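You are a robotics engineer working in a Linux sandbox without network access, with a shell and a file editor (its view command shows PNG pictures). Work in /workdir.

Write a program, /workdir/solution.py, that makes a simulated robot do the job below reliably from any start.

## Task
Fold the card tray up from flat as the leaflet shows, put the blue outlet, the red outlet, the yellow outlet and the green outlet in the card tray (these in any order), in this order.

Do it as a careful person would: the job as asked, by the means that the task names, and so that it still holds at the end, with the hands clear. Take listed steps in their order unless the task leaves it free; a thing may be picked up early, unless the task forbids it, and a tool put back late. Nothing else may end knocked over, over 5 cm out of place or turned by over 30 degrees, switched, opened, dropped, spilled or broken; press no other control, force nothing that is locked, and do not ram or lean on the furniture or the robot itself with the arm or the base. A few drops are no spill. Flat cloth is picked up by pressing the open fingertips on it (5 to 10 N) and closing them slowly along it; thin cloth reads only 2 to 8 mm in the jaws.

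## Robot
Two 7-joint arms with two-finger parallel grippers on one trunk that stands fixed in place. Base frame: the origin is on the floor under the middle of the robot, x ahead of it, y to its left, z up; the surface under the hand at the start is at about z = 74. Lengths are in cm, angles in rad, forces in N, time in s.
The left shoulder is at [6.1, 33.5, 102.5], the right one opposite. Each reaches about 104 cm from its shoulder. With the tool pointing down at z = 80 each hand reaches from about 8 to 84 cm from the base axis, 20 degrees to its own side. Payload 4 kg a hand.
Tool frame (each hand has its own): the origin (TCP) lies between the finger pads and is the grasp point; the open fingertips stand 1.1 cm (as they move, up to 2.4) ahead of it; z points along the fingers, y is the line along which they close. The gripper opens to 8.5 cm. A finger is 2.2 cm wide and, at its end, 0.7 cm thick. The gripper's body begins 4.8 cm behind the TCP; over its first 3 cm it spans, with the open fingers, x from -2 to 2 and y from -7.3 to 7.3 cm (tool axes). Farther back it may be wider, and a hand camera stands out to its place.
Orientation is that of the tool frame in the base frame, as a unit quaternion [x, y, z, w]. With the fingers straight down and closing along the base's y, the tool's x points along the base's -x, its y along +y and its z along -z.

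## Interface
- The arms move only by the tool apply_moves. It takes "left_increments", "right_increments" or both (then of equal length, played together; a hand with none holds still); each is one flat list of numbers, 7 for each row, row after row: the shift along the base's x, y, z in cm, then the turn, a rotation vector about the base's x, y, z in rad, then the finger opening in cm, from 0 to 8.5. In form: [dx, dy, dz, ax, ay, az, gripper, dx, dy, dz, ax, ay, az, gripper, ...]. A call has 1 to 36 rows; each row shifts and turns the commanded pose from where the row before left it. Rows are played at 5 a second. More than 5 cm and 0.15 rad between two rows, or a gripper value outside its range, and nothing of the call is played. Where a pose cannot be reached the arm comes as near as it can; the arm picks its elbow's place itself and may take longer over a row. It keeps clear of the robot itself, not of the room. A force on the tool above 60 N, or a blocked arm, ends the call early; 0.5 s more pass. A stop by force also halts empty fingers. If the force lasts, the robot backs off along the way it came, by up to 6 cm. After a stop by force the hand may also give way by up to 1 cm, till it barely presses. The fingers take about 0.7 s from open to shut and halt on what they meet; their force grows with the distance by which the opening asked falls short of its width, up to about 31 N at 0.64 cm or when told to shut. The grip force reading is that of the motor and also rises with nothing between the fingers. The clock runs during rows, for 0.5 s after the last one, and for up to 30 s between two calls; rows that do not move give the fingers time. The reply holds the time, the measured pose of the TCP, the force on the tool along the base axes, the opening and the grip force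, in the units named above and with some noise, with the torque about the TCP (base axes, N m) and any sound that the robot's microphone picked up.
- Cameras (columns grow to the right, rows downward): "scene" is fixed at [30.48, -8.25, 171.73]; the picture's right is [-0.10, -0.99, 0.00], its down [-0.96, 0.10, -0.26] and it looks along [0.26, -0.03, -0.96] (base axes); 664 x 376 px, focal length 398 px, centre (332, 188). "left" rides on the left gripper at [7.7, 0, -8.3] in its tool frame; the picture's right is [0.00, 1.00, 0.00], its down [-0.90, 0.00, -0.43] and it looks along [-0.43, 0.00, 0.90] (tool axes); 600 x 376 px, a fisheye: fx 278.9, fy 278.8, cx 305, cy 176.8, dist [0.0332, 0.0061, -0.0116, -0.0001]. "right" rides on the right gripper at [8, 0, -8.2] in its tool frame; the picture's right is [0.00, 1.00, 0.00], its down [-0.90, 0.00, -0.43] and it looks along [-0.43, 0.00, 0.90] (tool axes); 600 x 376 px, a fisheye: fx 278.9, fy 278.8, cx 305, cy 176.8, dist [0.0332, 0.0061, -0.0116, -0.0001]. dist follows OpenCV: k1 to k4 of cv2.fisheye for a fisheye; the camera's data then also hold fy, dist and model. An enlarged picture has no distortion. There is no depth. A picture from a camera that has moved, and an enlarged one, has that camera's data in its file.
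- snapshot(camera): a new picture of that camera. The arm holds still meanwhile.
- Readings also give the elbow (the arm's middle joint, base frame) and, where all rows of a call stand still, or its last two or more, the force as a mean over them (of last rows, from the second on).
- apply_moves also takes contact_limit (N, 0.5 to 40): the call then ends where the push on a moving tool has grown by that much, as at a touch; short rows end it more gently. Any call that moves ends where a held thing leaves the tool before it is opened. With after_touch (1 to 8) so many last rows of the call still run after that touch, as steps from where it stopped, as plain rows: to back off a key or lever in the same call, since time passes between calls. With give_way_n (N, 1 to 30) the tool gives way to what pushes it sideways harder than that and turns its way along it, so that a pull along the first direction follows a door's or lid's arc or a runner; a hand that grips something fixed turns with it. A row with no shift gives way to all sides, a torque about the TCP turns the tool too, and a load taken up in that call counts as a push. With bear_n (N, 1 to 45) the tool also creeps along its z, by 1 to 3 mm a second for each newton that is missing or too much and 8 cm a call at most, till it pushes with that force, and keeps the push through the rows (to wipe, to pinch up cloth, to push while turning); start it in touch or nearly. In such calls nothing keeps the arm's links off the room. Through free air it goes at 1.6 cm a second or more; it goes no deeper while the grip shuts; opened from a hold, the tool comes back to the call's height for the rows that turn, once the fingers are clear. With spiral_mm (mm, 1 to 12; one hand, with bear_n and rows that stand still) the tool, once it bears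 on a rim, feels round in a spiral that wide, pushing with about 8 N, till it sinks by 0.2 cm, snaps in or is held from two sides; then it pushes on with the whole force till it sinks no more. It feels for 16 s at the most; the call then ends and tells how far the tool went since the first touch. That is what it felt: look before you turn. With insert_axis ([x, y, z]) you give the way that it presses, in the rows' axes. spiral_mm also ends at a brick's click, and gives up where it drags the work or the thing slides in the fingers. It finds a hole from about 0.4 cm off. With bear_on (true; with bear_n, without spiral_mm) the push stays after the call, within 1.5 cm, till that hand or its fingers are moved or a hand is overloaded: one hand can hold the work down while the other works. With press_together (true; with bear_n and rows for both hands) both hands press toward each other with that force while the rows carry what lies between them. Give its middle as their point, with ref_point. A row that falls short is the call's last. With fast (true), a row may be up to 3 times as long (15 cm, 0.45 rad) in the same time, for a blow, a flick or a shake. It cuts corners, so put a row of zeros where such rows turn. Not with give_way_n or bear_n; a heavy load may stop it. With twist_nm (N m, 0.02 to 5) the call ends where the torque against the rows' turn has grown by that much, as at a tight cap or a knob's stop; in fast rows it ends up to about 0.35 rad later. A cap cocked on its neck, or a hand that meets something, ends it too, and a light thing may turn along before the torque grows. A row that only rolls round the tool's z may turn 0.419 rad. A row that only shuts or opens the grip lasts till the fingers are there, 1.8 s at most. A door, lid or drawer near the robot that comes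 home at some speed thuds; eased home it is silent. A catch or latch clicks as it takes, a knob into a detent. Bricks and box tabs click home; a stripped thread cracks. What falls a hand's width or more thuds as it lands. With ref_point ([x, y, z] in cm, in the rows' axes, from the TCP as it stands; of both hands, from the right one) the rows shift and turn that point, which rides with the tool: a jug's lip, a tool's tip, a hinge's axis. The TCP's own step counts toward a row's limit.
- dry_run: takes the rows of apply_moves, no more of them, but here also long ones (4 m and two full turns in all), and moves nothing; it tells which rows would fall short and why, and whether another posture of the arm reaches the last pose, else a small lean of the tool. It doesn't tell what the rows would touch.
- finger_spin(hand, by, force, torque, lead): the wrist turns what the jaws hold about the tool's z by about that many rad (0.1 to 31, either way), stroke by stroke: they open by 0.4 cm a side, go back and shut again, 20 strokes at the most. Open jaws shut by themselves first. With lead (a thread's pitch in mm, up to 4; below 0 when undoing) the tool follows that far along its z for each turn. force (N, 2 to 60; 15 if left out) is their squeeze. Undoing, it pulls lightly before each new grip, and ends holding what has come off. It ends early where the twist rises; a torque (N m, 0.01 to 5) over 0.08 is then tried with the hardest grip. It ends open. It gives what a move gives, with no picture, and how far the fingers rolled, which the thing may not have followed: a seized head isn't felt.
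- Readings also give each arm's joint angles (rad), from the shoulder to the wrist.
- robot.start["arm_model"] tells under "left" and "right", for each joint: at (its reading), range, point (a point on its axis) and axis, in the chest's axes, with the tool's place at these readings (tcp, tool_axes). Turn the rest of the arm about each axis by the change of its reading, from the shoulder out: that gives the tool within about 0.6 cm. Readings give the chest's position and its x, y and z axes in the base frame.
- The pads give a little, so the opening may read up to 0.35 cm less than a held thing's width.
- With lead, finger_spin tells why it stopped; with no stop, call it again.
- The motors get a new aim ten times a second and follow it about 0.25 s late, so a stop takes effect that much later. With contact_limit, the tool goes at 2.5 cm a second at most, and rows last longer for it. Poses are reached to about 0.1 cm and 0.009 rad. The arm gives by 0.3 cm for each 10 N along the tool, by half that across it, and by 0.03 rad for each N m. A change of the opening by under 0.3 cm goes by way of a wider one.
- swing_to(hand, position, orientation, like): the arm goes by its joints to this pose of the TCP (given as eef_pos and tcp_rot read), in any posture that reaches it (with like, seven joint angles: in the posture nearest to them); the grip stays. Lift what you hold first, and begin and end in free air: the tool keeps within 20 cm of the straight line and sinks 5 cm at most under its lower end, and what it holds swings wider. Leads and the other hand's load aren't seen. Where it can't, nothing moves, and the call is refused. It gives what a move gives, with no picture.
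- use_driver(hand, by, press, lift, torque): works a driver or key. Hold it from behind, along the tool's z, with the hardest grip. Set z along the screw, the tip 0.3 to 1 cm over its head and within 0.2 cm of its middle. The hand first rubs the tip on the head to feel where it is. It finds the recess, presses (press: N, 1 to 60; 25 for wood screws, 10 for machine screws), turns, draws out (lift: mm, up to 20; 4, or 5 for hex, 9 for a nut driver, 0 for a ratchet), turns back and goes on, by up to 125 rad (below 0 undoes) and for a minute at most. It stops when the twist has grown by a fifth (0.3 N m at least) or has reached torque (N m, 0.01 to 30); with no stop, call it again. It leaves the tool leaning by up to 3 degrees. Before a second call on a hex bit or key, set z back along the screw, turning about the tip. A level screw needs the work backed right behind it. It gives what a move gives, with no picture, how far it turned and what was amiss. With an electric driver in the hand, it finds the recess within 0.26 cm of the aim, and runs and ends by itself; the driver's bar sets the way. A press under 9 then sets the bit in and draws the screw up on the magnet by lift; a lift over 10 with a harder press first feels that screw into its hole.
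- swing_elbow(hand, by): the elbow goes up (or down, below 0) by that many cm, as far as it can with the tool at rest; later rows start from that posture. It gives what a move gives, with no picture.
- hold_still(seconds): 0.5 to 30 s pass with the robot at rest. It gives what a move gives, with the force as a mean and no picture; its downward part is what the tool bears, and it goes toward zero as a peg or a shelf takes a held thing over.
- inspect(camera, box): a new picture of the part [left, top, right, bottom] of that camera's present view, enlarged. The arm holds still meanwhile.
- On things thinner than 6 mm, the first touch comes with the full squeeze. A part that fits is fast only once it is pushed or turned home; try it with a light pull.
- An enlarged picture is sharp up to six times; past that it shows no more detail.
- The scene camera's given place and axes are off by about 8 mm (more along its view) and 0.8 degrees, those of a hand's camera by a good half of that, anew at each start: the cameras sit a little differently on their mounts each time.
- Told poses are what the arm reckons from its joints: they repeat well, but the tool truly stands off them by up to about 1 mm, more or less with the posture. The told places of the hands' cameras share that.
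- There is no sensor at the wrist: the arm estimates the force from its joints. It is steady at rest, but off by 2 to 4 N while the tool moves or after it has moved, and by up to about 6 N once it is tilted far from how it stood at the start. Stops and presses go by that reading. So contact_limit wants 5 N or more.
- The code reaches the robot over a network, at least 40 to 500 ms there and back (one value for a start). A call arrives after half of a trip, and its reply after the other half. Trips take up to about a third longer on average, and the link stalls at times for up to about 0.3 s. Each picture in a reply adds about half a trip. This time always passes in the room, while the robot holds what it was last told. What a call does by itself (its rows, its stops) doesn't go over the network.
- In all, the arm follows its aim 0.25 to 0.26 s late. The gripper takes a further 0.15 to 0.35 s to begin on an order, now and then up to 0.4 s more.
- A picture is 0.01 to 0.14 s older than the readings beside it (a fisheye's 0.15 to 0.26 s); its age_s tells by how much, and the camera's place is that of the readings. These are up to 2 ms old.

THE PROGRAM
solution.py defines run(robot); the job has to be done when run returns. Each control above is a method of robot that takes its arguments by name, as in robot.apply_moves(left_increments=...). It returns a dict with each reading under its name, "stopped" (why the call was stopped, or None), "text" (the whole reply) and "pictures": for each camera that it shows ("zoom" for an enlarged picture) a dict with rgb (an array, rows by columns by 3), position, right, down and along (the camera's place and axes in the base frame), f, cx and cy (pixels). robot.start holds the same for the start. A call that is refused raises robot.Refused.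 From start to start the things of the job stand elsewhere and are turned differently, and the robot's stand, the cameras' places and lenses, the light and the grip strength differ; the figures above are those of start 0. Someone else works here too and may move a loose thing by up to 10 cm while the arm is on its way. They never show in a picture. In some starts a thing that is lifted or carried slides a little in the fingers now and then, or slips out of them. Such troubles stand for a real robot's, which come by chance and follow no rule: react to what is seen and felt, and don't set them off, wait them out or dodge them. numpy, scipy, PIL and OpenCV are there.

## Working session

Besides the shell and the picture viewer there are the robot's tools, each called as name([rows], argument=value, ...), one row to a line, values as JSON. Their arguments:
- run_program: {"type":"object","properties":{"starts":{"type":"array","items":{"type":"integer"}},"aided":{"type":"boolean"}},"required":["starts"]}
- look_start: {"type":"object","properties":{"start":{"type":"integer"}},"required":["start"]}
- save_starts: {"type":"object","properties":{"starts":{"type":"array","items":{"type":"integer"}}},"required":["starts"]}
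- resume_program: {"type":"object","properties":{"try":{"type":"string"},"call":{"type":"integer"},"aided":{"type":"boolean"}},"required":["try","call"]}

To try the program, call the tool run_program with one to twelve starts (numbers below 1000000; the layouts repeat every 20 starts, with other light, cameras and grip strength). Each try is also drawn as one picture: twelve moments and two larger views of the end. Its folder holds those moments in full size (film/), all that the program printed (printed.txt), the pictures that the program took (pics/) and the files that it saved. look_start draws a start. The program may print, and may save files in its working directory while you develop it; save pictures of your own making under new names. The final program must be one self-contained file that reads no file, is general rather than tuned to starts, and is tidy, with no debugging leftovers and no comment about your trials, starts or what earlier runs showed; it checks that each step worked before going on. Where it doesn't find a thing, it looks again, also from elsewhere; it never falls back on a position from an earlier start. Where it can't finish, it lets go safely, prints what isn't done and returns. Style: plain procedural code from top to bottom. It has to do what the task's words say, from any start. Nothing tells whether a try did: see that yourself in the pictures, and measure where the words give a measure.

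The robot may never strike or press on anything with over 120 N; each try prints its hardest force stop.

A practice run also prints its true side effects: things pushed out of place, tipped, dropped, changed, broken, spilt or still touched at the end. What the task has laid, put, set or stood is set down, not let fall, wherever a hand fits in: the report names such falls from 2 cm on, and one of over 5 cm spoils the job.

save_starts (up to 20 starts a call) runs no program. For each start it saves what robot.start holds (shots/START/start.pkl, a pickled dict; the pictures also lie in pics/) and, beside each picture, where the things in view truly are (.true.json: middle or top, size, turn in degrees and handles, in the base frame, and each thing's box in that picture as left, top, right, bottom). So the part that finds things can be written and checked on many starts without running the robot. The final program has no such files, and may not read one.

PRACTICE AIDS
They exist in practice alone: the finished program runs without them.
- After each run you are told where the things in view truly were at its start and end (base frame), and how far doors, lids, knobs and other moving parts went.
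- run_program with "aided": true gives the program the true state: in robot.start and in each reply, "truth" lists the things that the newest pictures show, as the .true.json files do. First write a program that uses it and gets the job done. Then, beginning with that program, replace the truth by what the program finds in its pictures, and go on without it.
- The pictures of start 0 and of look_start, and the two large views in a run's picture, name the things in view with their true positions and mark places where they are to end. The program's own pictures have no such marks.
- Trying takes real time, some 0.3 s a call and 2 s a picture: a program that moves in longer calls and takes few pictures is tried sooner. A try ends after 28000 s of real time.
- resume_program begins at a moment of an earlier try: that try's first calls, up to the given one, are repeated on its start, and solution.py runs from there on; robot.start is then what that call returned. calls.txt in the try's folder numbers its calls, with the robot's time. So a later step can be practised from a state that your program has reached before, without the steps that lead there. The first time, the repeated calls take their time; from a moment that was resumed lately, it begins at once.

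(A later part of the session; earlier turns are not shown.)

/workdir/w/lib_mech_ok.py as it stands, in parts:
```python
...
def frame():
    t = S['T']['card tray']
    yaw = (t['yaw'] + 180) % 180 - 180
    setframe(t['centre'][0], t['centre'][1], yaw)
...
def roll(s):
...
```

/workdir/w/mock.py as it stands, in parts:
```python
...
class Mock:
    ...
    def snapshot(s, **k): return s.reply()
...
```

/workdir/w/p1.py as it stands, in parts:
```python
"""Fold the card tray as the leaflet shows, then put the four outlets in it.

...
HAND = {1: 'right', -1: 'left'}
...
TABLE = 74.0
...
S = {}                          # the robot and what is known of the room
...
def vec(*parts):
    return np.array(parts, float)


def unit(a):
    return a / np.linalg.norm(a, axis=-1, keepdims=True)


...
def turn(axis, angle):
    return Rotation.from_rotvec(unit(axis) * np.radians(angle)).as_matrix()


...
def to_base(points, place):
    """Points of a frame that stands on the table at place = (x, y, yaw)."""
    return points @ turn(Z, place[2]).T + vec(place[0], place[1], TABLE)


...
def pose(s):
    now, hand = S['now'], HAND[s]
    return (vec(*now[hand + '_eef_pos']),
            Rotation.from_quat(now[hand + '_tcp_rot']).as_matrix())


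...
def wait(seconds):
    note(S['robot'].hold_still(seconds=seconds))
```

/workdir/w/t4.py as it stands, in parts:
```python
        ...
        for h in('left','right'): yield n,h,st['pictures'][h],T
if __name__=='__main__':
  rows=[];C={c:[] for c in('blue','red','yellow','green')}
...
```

```bash
cd /workdir/w; cat > p2.py <<'E'
# ------------------------------------------------------------------ seeing

# Panels of the flat blank's quarter u > 0, v > 0, and the hinges that carry them.
CARD = 0.3
FLOOR = [(10.8, 6.65)]
WALL = [(10.5, 6.65), (10.5, 13.4)]
EAR = [(10.5, 6.9), (10.5, 13.25), (14.1, 13.05), (16.55, 11.8), (16.55, 7.2),
       (16.2, 6.9)]
OUTER = [(10.8, 6.8), (17.6, 6.8)]
STRIP = [(17.6, 6.4), (18.35, 6.4)]
INNER = [(18.35, 6.4), (24.75, 6.15)]
TAB = [(24.7, 2.35), (24.7, 4.65), (25.0, 4.55), (25.0, 2.45)]


def slab(corners, mirror=(1, 1)):
    corners = np.vstack([corners, np.multiply(corners, mirror)])
    return np.array([(u, v, z) for u, v in corners for z in (0, CARD)])


def fold_u(points, u, angle):
    line = vec(u, 0, CARD / 2)
    return (points - line) @ turn(-V, angle).T + line


def fold_v(points, v, angle):
    line = vec(0, v, CARD / 2)
    return (points - line) @ turn(U, angle).T + line


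def panels(folds):
    """(corners in the tray frame, whether its place is known) of each panel."""
    closed = [folds['top', s] == 90 for s in HAND]
    found = [(slab(FLOOR + [(-10.8, 6.65)], (1, -1)), False)]
    for w in (-1, 1):
        angle = folds['wall', w]
        wall = fold_v(slab(WALL, (-1, 1)), 6.65, angle)
        found.append((wall * [1, w, 1], angle == 0 or all(closed)))
        for s in HAND:
            ear = fold_v(fold_u(slab(EAR), 10.5, folds['ear', s, w]), 6.65, angle)
            found.append((ear * [s, w, 1], angle == 0))
    for s in HAND:
        angle, top = folds['end', s], folds['top', s]
        rolled = [slab(INNER, (1, -1)), slab(TAB), slab(TAB) * [1, -1, 1]]
        rolled = [fold_u(part, 18.35, top) for part in rolled]
        rolled = [fold_u(part, 17.6, top) for part in rolled + [slab(STRIP, (1, -1))]]
        for part in rolled + [slab(OUTER, (1, -1))]:
            found.append((fold_u(part, 10.8, angle) * [s, 1, 1],
                          angle == 0 or top == 90))
    return found


def look(s, box=None):
    """A picture of a hand's camera, or an enlarged part of it."""
    wait(0.5)
    if box is None:
        view = S['robot'].snapshot(camera=HAND[s])['pictures'][HAND[s]]
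    else:
        view = S['robot'].inspect(camera=HAND[s], box=box)['pictures']['zoom']
    return dict(view, side=s, tool=pose(s)[1])


def eye(view):
    """Place and axes of the camera, with the error of its mount taken out."""
    mount = S['mount'][view['side']]
    axes = np.array([view['right'], view['down'], view['along']])
    spin = Rotation.from_rotvec(view['tool'] @ np.radians(mount[3:])).as_matrix()
    return view['position'] + view['tool'] @ mount[:3], axes @ spin.T


def project(view, points):
    """Pixels (column, row) of base-frame points."""
    centre, axes = eye(view)
    x, y, z = np.moveaxis((points - centre) @ axes.T, -1, 0)
    if view.get('model') == 'fisheye':
        radius = np.hypot(x, y) + 1e-9
        angle = np.minimum(np.arctan2(radius, z), 1.5)
        scale = angle * np.polyval([*view['dist'][::-1], 1], angle ** 2) / radius
    else:
        scale = 1 / np.maximum(z, 1e-3)
    return np.stack([view['cx'] + view['f'] * x * scale,
                     view['cy'] + view.get('fy', view['f']) * y * scale], -1) - 0.5


def sample(image, pixels):
    pixels = pixels.astype(np.float32)
    return cv2.remap(image, pixels[..., 0], pixels[..., 1], cv2.INTER_LINEAR)


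def level_map(view, image, centre, half, scale, height=0.0):
    """A picture redrawn on a level square; columns along x, rows along y."""
    line = np.arange(-half * scale, half * scale + 1) / scale
    x, y = np.meshgrid(centre[0] + line, centre[1] + line)
    return sample(image, project(view, np.dstack([x, y, 0 * x + TABLE + height])))


def card_map(view):
    """+1 where a picture shows brown card, -1 on grey, 0 where it cannot tell."""
    if 'card' not in view:
        rgb = cv2.GaussianBlur(view['rgb'].astype(np.float32), (0, 0), 0.7) + 1
        tint = np.log(rgb[..., 0] / rgb[..., 2])
        green = np.log(rgb[..., 1] ** 2 / rgb[..., 0] / rgb[..., 2]) / 2
        dark = rgb.max(2) < 0.42 * np.percentile(rgb.max(2), 75)
        greys = tint[~dark & (tint > -0.15) & (tint < 0.33)]
        grey = np.percentile(greys, 60) if greys.size else 0.15
        odd = dark | (tint > grey + 0.8) | (tint < grey - 0.3) | (abs(green) > 0.2)
        odd = cv2.morphologyEx(odd.astype(np.uint8), cv2.MORPH_OPEN, np.ones((4, 4)))
        odd = cv2.dilate(odd, np.ones((7, 7)))
        view['card'] = np.clip((tint - grey - 0.19) / 0.16, -1, 1) * (1 - odd)
    return view['card']


def cast(points, centre):
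    """Where points seem to lie on the table, seen from centre."""
    stretch = (centre[2] - TABLE) / np.maximum(centre[2] - points[:, 2:], 1.0)
    return centre[:2] + (points[:, :2] - centre[:2]) * stretch


def silhouette(view, place, folds, half, scale):
    """The tray as the camera would see it, drawn like a level map."""
    mask = np.zeros((2 * half * scale + 1,) * 2, np.uint8)
    centre = eye(view)[0]
    for corners, _ in panels(folds):
        flat = (cast(to_base(corners, place), centre) - place[:2] + half) * scale
        hull = cv2.convexHull(np.round(flat * 16).astype(np.int32))
        cv2.fillConvexPoly(mask, hull, 1, shift=4)
    return mask.astype(np.float32)


def search_tray(views, place, reach, swivel):
    """The place within reach and swivel where the outline fits best, and how well."""
    maps = [level_map(view, card_map(view), place, 32 + reach, 2) for view in views]
    best = (-1, place)
    for yaw in place[2] + np.arange(-swivel, swivel + 1, 3):
        score = 0
        for view, seen in zip(views, maps):
            mask = silhouette(view, vec(*place[:2], yaw), S['folds'], 32, 2)
            rim = mask - cv2.blur(mask, (9, 9))
            score = score + cv2.matchTemplate(seen, rim / abs(rim).sum(), cv2.TM_CCORR)
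        _, top, _, (x, y) = cv2.minMaxLoc(score / len(views))
        if top > best[0]:
            best = (top, vec(place[0] + x / 2 - reach, place[1] + y / 2 - reach, yaw))
    return best


def outline(view, place):
    """Points on the known panels' edges that stand against the table, each with
    its edge's direction, in the tray frame."""
    centre = eye(view)[0]
    covered = silhouette(view, place, S['folds'], 45, 8)
    points, ways = [np.zeros((0, 3))], [np.zeros((0, 3))]
    for corners, known in panels(S['folds']):
        flat = cast(to_base(corners, place), centre)
        ring = cv2.convexHull(flat.astype(np.float32), returnPoints=False).ravel()
        for i, j in zip(ring, np.roll(ring, -1)):
            length = np.linalg.norm(flat[j] - flat[i])
            if not known or length < 1.2:
                continue
            share = np.arange(0.4, length - 0.3, 0.4)[:, None] / length
            edge = corners[i] + share * (corners[j] - corners[i])
            outward = (flat[j] - flat[i])[::-1] * [1, -1] / length
            beside = cast(to_base(edge, place), centre) - place[:2] + 45
            free = sum(sample(covered, (beside + k * outward)[None] * 8)[0]
                       for k in (0.22, 0.6, 1.0)) < 0.2
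            points.append(edge[free])
            ways.append(np.tile(unit(corners[j] - corners[i]), (free.sum(), 1)))
    return np.vstack(points), np.vstack(ways)


def edges(view, place, reach):
    """Outline points, the pixels at which card ends near them, and the normals."""
    points, ways = outline(view, place)
    if not len(points):
        return points, points[:, :2], points[:, :2]
    pixels = project(view, to_base(points, place))
    along = unit(project(view, to_base(points + 0.1 * ways, place)) - pixels)
    normal = along[:, ::-1] * [-1, 1]
    steps = np.arange(-reach - 3, reach + 3.1, 0.5)
    cut = sample(card_map(view), pixels[:, None] + steps[:, None] * normal[:, None])
    peak = (cut[:, :-12] - cut[:, 12:] - 0.01 * abs(steps[6:-6])).argmax(1)
    cut = np.take_along_axis(cut, peak[:, None] + np.arange(13), 1)
    good = (cut[:, 0] > 0.5) & (cut[:, -1] < -0.5)
    level = (cut[good] - cut[good, -1:]) / (cut[good, :1] - cut[good, -1:])
    offset = steps[peak[good]] + 0.5 * level.sum(1) - 0.25
    return points[good], pixels[good] + offset[:, None] * normal[good], normal[good]


def fit_tray(views, place, mounts=False):
    """Lay the outline exactly on the card's edges; with mounts, also find how the
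    hand cameras sit. Gives the place and the length of outline that agrees."""
    def misses(values):
        if mounts:
            S['mount'] = {1: values[3:9], -1: values[9:]}
        off = [((project(view, to_base(points, values)) - pixels) * normal).sum(1)
               for view, (points, pixels, normal) in zip(views, found)]
        return np.concatenate(off + [values[3:], 0.3 * (values[:3] - place)])

    values = np.r_[place, S['mount'][1], S['mount'][-1]][:15 if mounts else 3]
    for reach in (14, 7, 3) if mounts else (7, 3, 2):
        found = [edges(view, values[:3], reach) for view in views]
        values = least_squares(misses, values, loss='cauchy', f_scale=reach / 4).x
    off = misses(values)[:-len(values)]
    return values[:3], 0.4 * (abs(off) < 1.0).sum()


def fold_angle(views, hinge, angles):
    """The angle of one hinge at which the silhouette agrees best with the views."""
    maps = [level_map(view, card_map(view), S['tray'], 40, 4) for view in views]
    scores = [sum((seen * silhouette(view, S['tray'], {**S['folds'], hinge: angle},
                                     40, 4)).sum() for view, seen in zip(views, maps))
              for angle in angles]
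    return angles[int(np.argmax(scores))]


E
cat > t5.py <<'E'
import pickle,time,sys
exec(open('/workdir/w/p1.py').read()+open('/workdir/w/p2.py').read())
np.set_printoptions(suppress=True,precision=2,linewidth=200)
def flat():
    f={(k,s):0 for k in('wall','end','top') for s in HAND}; f.update({('ear',s,w):0 for s in HAND for w in HAND}); return f
def load(n):
    D=pickle.load(open(f'/workdir/runs/030_start{n}/data.pkl','rb'))
    for d in D: d['v']=dict(d['pic'],side=d['s'],tool=d['pose'][1])
    S['folds']=flat(); S['mount']={s:np.zeros(6) for s in HAND}
    t=D[0]['truth']['card tray']; return D, vec(*t['centre'][:2],t['yaw'])
def draw(v,place,r=3):
    im=v['rgb'][:,:,::-1].copy(); im=cv2.resize(im,None,fx=2,fy=2)
    for p in project(v,to_base(outline(v,place)[0],place)): cv2.circle(im,(int(p[0]*2+1),int(p[1]*2+1)),1,(255,0,0),-1)
    for p in edges(v,place,r)[1]: cv2.circle(im,(int(p[0]*2+1),int(p[1]*2+1)),1,(0,0,255),-1)
    return im
if __name__=='__main__':
  for n in (20,24,27,39):
    D,tr=load(n); t=time.time()
    sc,p=search_tray([d['v'] for d in D[:2]],vec(48,0,-90),40,90); print(n,sc,p,tr,time.time()-t)
    p,l=fit_tray([d['v'] for d in D[:2]],p); print('  uncal',p-tr,l)
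    for use in (('c1','c2','c3','c4'),('survey','c1','c2')):
        S['mount']={s:np.zeros(6) for s in HAND}
        q,l=fit_tray([d['v'] for d in D if d['label'] in use],p,True); print('  cal',q-tr,l,S['mount'][1],S['mount'][-1],time.time()-t)
        print('    ',[(d['label'],(fit_tray([d['v']],q)[0]-tr).round(2).tolist()) for d in D if d['label'] in ('c3','c4')])
  cv2.imwrite('/workdir/w/a.png',draw(D[6]['v'],q))
E
python3 t5.py
```

```text
20 0.5959595441818237 [ 49.5  -6.  -57. ] [ 49.2  -6.3 -57. ] 0.351973295211792
  uncal [0.23 0.12 0.21] 127.60000000000001
  cal [-0.02 -0.01  0.22] 660.0 [ 0.31 -0.13 -0.49  0.27  0.39 -0.11] [-0.11  0.01 -0.59 -0.18  0.08 -0.  ] 0.9096541404724121
     [('c3', [0.0, -0.04, 0.27]), ('c4', [0.03, -0.07, -0.01]), ('c3', [0.05, -0.06, 0.18]), ('c4', [-0.11, 0.1, 0.46])]
  cal [-0.08  0.04  0.24] 631.6 [ 0.59  0.02 -0.48  0.35  0.05 -0.14] [-0.15 -0.05 -0.62 -0.24  0.13 -0.04] 1.2894482612609863
     [('c3', [0.13, -0.15, 0.29]), ('c4', [0.13, 0.0, 0.04]), ('c3', [0.08, -0.09, 0.07]), ('c4', [-0.08, 0.13, 0.49])]
24 0.477163165807724 [ 38.   2. -69.] [ 38.5   1.5 -70. ] 0.3063967227935791
  uncal [-0.47  0.28  0.16] 91.60000000000001
  cal [ 0.05 -0.05 -0.2 ] 652.4000000000001 [-0.11 -0.29  0.07  0.31 -0.11  0.19] [-0.6   0.06  0.11  0.27  0.06 -0.09] 0.922003984451294
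     [('c3', [0.08, -0.09, -0.09]), ('c4', [0.12, -0.19, -0.48]), ('c3', [-0.01, 0.07, -0.23]), ('c4', [-0.05, 0.14, -0.01])]
  cal [ 0.06 -0.07 -0.19] 591.2 [ 0.03 -0.25  0.05  0.33 -0.3   0.21] [-0.59  0.3   0.04  0.4   0.14 -0.03] 1.349149465560913
     [('c3', [0.13, -0.14, -0.14]), ('c4', [0.17, -0.18, -0.47]), ('c3', [0.0, -0.06, -0.28]), ('c4', [-0.2, 0.12, -0.02])]
27 0.6409929394721985 [ 58.5   8.  -93. ] [ 58.7   8.  -93. ] 0.30080366134643555
  uncal [-0.33 -0.79  0.15] 154.4
  cal [-0.01 -0.08  0.31] 717.6 [ 0.19  0.13  0.48  0.19 -0.53  0.27] [ 0.22  0.12 -0.25 -0.57 -0.55 -0.49] 0.9381482601165771
     [('c3', [0.02, -0.14, 0.33]), ('c4', [-0.0, -0.23, 0.11]), ('c3', [0.0, 0.08, 0.33]), ('c4', [-0.03, 0.23, 0.24])]
  cal [-0.01 -0.07  0.3 ] 698.8000000000001 [ 0.15  0.39  0.46  0.37 -0.45  0.31] [ 0.09  0.06 -0.31 -0.65 -0.34 -0.49] 1.5779931545257568
     [('c3', [0.01, -0.29, 0.31]), ('c4', [0.14, -0.24, 0.12]), ('c3', [-0.03, 0.12, 0.31]), ('c4', [-0.02, 0.25, 0.19])]
39 0.4475822448730469 [ 36.5   7.5 -66. ] [ 36.8   7.4 -66. ] 0.29958653450012207
  uncal [-0.18 -0.07 -0.13] 64.4
  cal [ 0.2  -0.07 -0.11] 646.0 [ 0.28  0.01  0.02  0.3  -0.35  0.18] [ 0.14  0.25  0.25 -0.4  -0.43 -0.04] 0.8513367176055908
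     [('c3', [0.23, -0.06, -0.08]), ('c4', [0.28, -0.19, -0.36]), ('c3', [0.25, -0.09, 0.01]), ('c4', [0.16, 0.0, -0.03])]
  cal [ 0.17 -0.05 -0.13] 550.8000000000001 [ 0.6   0.16  0.05  0.38 -0.77  0.22] [ 0.06  0.34  0.21 -0.35 -0.25  0.  ] 1.4472155570983887
     [('c3', [0.34, -0.16, -0.11]), ('c4', [0.4, -0.14, -0.41]), ('c3', [0.25, -0.15, -0.02]), ('c4', [0.12, -0.01, -0.03])]
```

```bash
cd /workdir/w; cat > t6.py <<'E'
from t5 import *
import t5
def resid(n):
    D,tr=load(n); views=[d['v'] for d in D if d['label'] in('survey','c1','c2','c3','c4')]+[d['v'] for d in D if 'zoom' in d]
    p,l=fit_tray(views,tr,True); out=[]
    for v in views:
        P,q,nn=edges(v,p,4)
        if not len(P): continue
        a=project(v,to_base(P,p)); off=((q-a)*nn).sum(1)
        J=np.stack([((project(v,to_base(P+e*0.01,p))-a)*nn).sum(1)/0.01 for e in (U,V)],1)
        k=np.linalg.norm(J,axis=1); out.append(np.c_[P,J/k[:,None],off/k,k])
    return np.vstack(out),p-tr,l
if __name__=='__main__':
    R=[]
    for n in (20,24,27,39):
        r,e,l=resid(n); R.append(r); print(n,e,l,S['mount'][1],S['mount'][-1])
    R=np.vstack(R); R=R[R[:,6]>6]
    k=60; im=np.full((15*k,27*k,3),255,np.uint8)
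    for x in range(27): cv2.line(im,(x*k,0),(x*k,15*k),(220,220,220) if x%5 else (150,150,150))
    for y in range(15): cv2.line(im,(0,y*k),(27*k,y*k),(220,220,220) if y%5 else (150,150,150))
    for r in R:
        q=np.abs(r[:2]+r[3:5]*r[5]*3); cv2.circle(im,(int(q[0]*k),int(q[1]*k)),1,(0,0,255) if r[2]>0.1 else (255,0,0),-1)
    for r in R:
        q=np.abs(r[:2]); cv2.circle(im,(int(q[0]*k),int(q[1]*k)),2,(0,0,0),-1)
    cv2.imwrite('a.png',im[:,3*k:])
E
python3 t6.py
```

```text
20 [ 0.02 -0.04  0.1 ] 1017.2 [ 0.38 -0.1  -0.5   0.25  0.3   0.01] [-0.07 -0.05 -0.6  -0.24  0.01 -0.09]
24 [ 0.06 -0.07 -0.26] 935.6 [-0.12 -0.3   0.06  0.29 -0.1   0.2 ] [-0.65  0.08  0.08  0.3   0.16 -0.04]
27 [-0.04 -0.17  0.3 ] 1151.2 [ 0.11  0.26  0.48  0.33 -0.42  0.25] [-0.1   0.12 -0.36 -0.6  -0.06 -0.45]
39 [ 0.22 -0.09 -0.16] 873.2 [ 0.36  0.04  0.04  0.31 -0.47  0.25] [ 0.15  0.24  0.23 -0.4  -0.43 -0.06]
```

View /workdir/w/a.png

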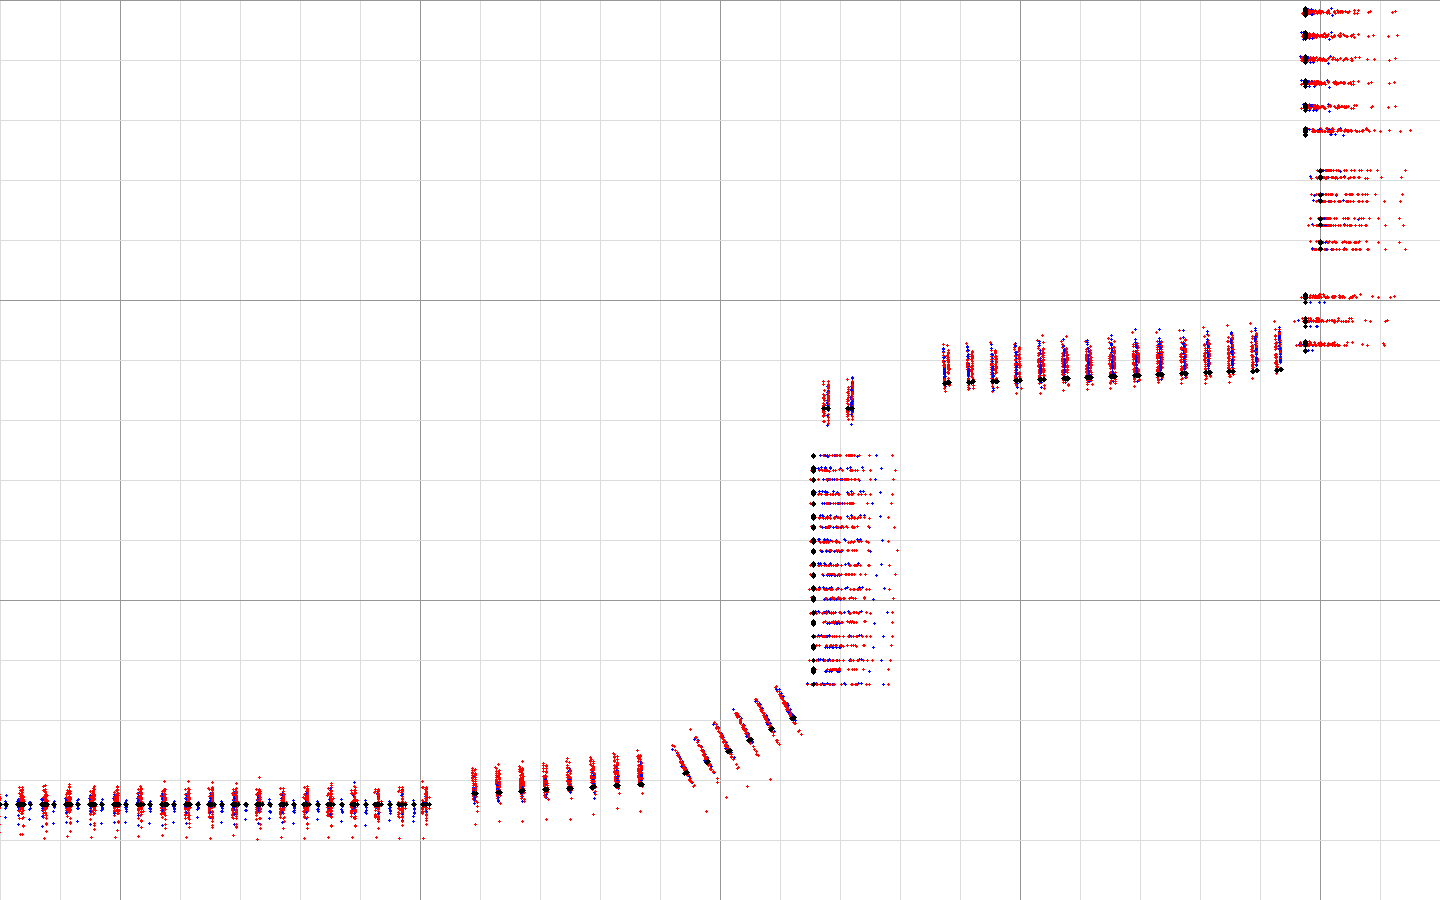

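```bash
cd /workdir/w; cat > t6.py <<'E'
from t5 import *
import t5
def groups(P):
    u,v=abs(P[:,0]),abs(P[:,1]); g=np.full(len(P),-1)
    g[(u<10.5)&(v>13)]=0; g[(u>10.5)&(u<14.1)&(v>12.5)]=1; g[(u>14.1)&(u<16.5)&(v>11.5)]=2; g[(u>16.4)&(u<17)&(v>7)&(v<11.7)]=3
    g[(u>16.5)&(u<17.6)&(v<7)]=4; g[(u>18)&(u<21.5)]=5; g[(u>21.5)&(v>5.9)]=6; g[(u>24.6)&(v<5.9)]=7; g[(u>24.6)&(v>2.3)&(v<4.7)]=8
    return g
for n in (20,24,27,39):
    D,tr=load(n); use=[d for d in D if d['label'] in('survey','c1','c2','c3','c4')]; views=[d['v'] for d in use]
    p,l=fit_tray(views,tr,True); F=[]
    for v in views:
        P,q,nn=edges(v,p,4); a=project(v,to_base(P,p))
        J=np.stack([((project(v,to_base(P+e*0.01,p))-a)*nn).sum(1)/0.01 for e in (U,V)],1); k=np.linalg.norm(J,axis=1)
        F.append((P,q,nn,np.c_[J/k[:,None],0*k],groups(P),k))
    def mis(x):
        S['mount']={1:x[3:9],-1:x[9:15]}; d=np.r_[x[15:24],0]
        return np.concatenate([((project(v,to_base(P+N*d[g][:,None],x))-q)*nn).sum(1)+x[24] for v,(P,q,nn,N,g,k) in zip(views,F)])
    x=np.r_[p,S['mount'][1],S['mount'][-1],np.zeros(10)]; r=least_squares(mis,x,loss='cauchy',f_scale=0.5); x=r.x
    print(n,x[:3]-tr,x[3:9],x[9:15],'\n   dims',x[15:24],'bias px %.2f'%x[24],'mad %.2f'%np.median(abs(r.fun)))
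    i=0; out=[]
    for d,f in zip(use,F): out.append('%s%d %.2f'%(d['label'][:2],d['s'],np.median(abs(r.fun[i:i+len(f[0])])))); i+=len(f[0])
    print('   ',out)
E
python3 t6.py
```

```text
20 [-0.05  0.02  0.01] [ 0.28 -0.11 -0.48  0.29  0.44 -0.08] [-0.12 -0.05 -0.54 -0.26  0.06  0.01] 
   dims [ 0.08  0.02  0.03  0.23  0.03 -0.   -0.01  0.22  0.21] bias px -0.75 mad 0.12
    ['su1 0.11', 'su-1 0.14', 'c11 0.09', 'c1-1 0.14', 'c21 0.09', 'c2-1 0.15', 'c31 0.08', 'c41 0.13', 'c3-1 0.20', 'c4-1 0.29']
24 [ 0.03 -0.01 -0.32] [-0.2  -0.27  0.05  0.35  0.06  0.2 ] [-0.77  0.03  0.1   0.25  0.34 -0.01] 
   dims [ 0.08  0.03  0.05  0.26  0.05 -0.   -0.01  0.23  0.22] bias px -0.75 mad 0.15
    ['su1 0.11', 'su-1 0.12', 'c11 0.11', 'c1-1 0.13', 'c21 0.11', 'c2-1 0.21', 'c31 0.11', 'c41 0.28', 'c3-1 0.27', 'c4-1 0.18']
27 [-0.02 -0.07  0.33] [-0.    0.2   0.42  0.26 -0.21  0.28] [ 0.04  0.15 -0.29 -0.58 -0.26 -0.5 ] 
   dims [ 0.05 -0.01  0.    0.22  0.02 -0.02 -0.04  0.18  0.17] bias px -0.32 mad 0.18
    ['su1 0.17', 'su-1 0.10', 'c11 0.12', 'c1-1 0.22', 'c21 0.13', 'c2-1 0.28', 'c31 0.17', 'c41 0.17', 'c3-1 0.21', 'c4-1 0.36']
39 [ 0.19 -0.06 -0.32] [ 0.25  0.06  0.05  0.35 -0.29  0.24] [-0.01  0.31  0.22 -0.35 -0.16  0.04] 
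   dims [ 0.01 -0.05 -0.03  0.17 -0.02 -0.06 -0.07  0.14  0.12] bias px -0.33 mad 0.16
    ['su1 0.09', 'su-1 0.17', 'c11 0.10', 'c1-1 0.15', 'c21 0.18', 'c2-1 0.15', 'c31 0.36', 'c41 0.30', 'c3-1 0.19', 'c4-1 0.23']
```

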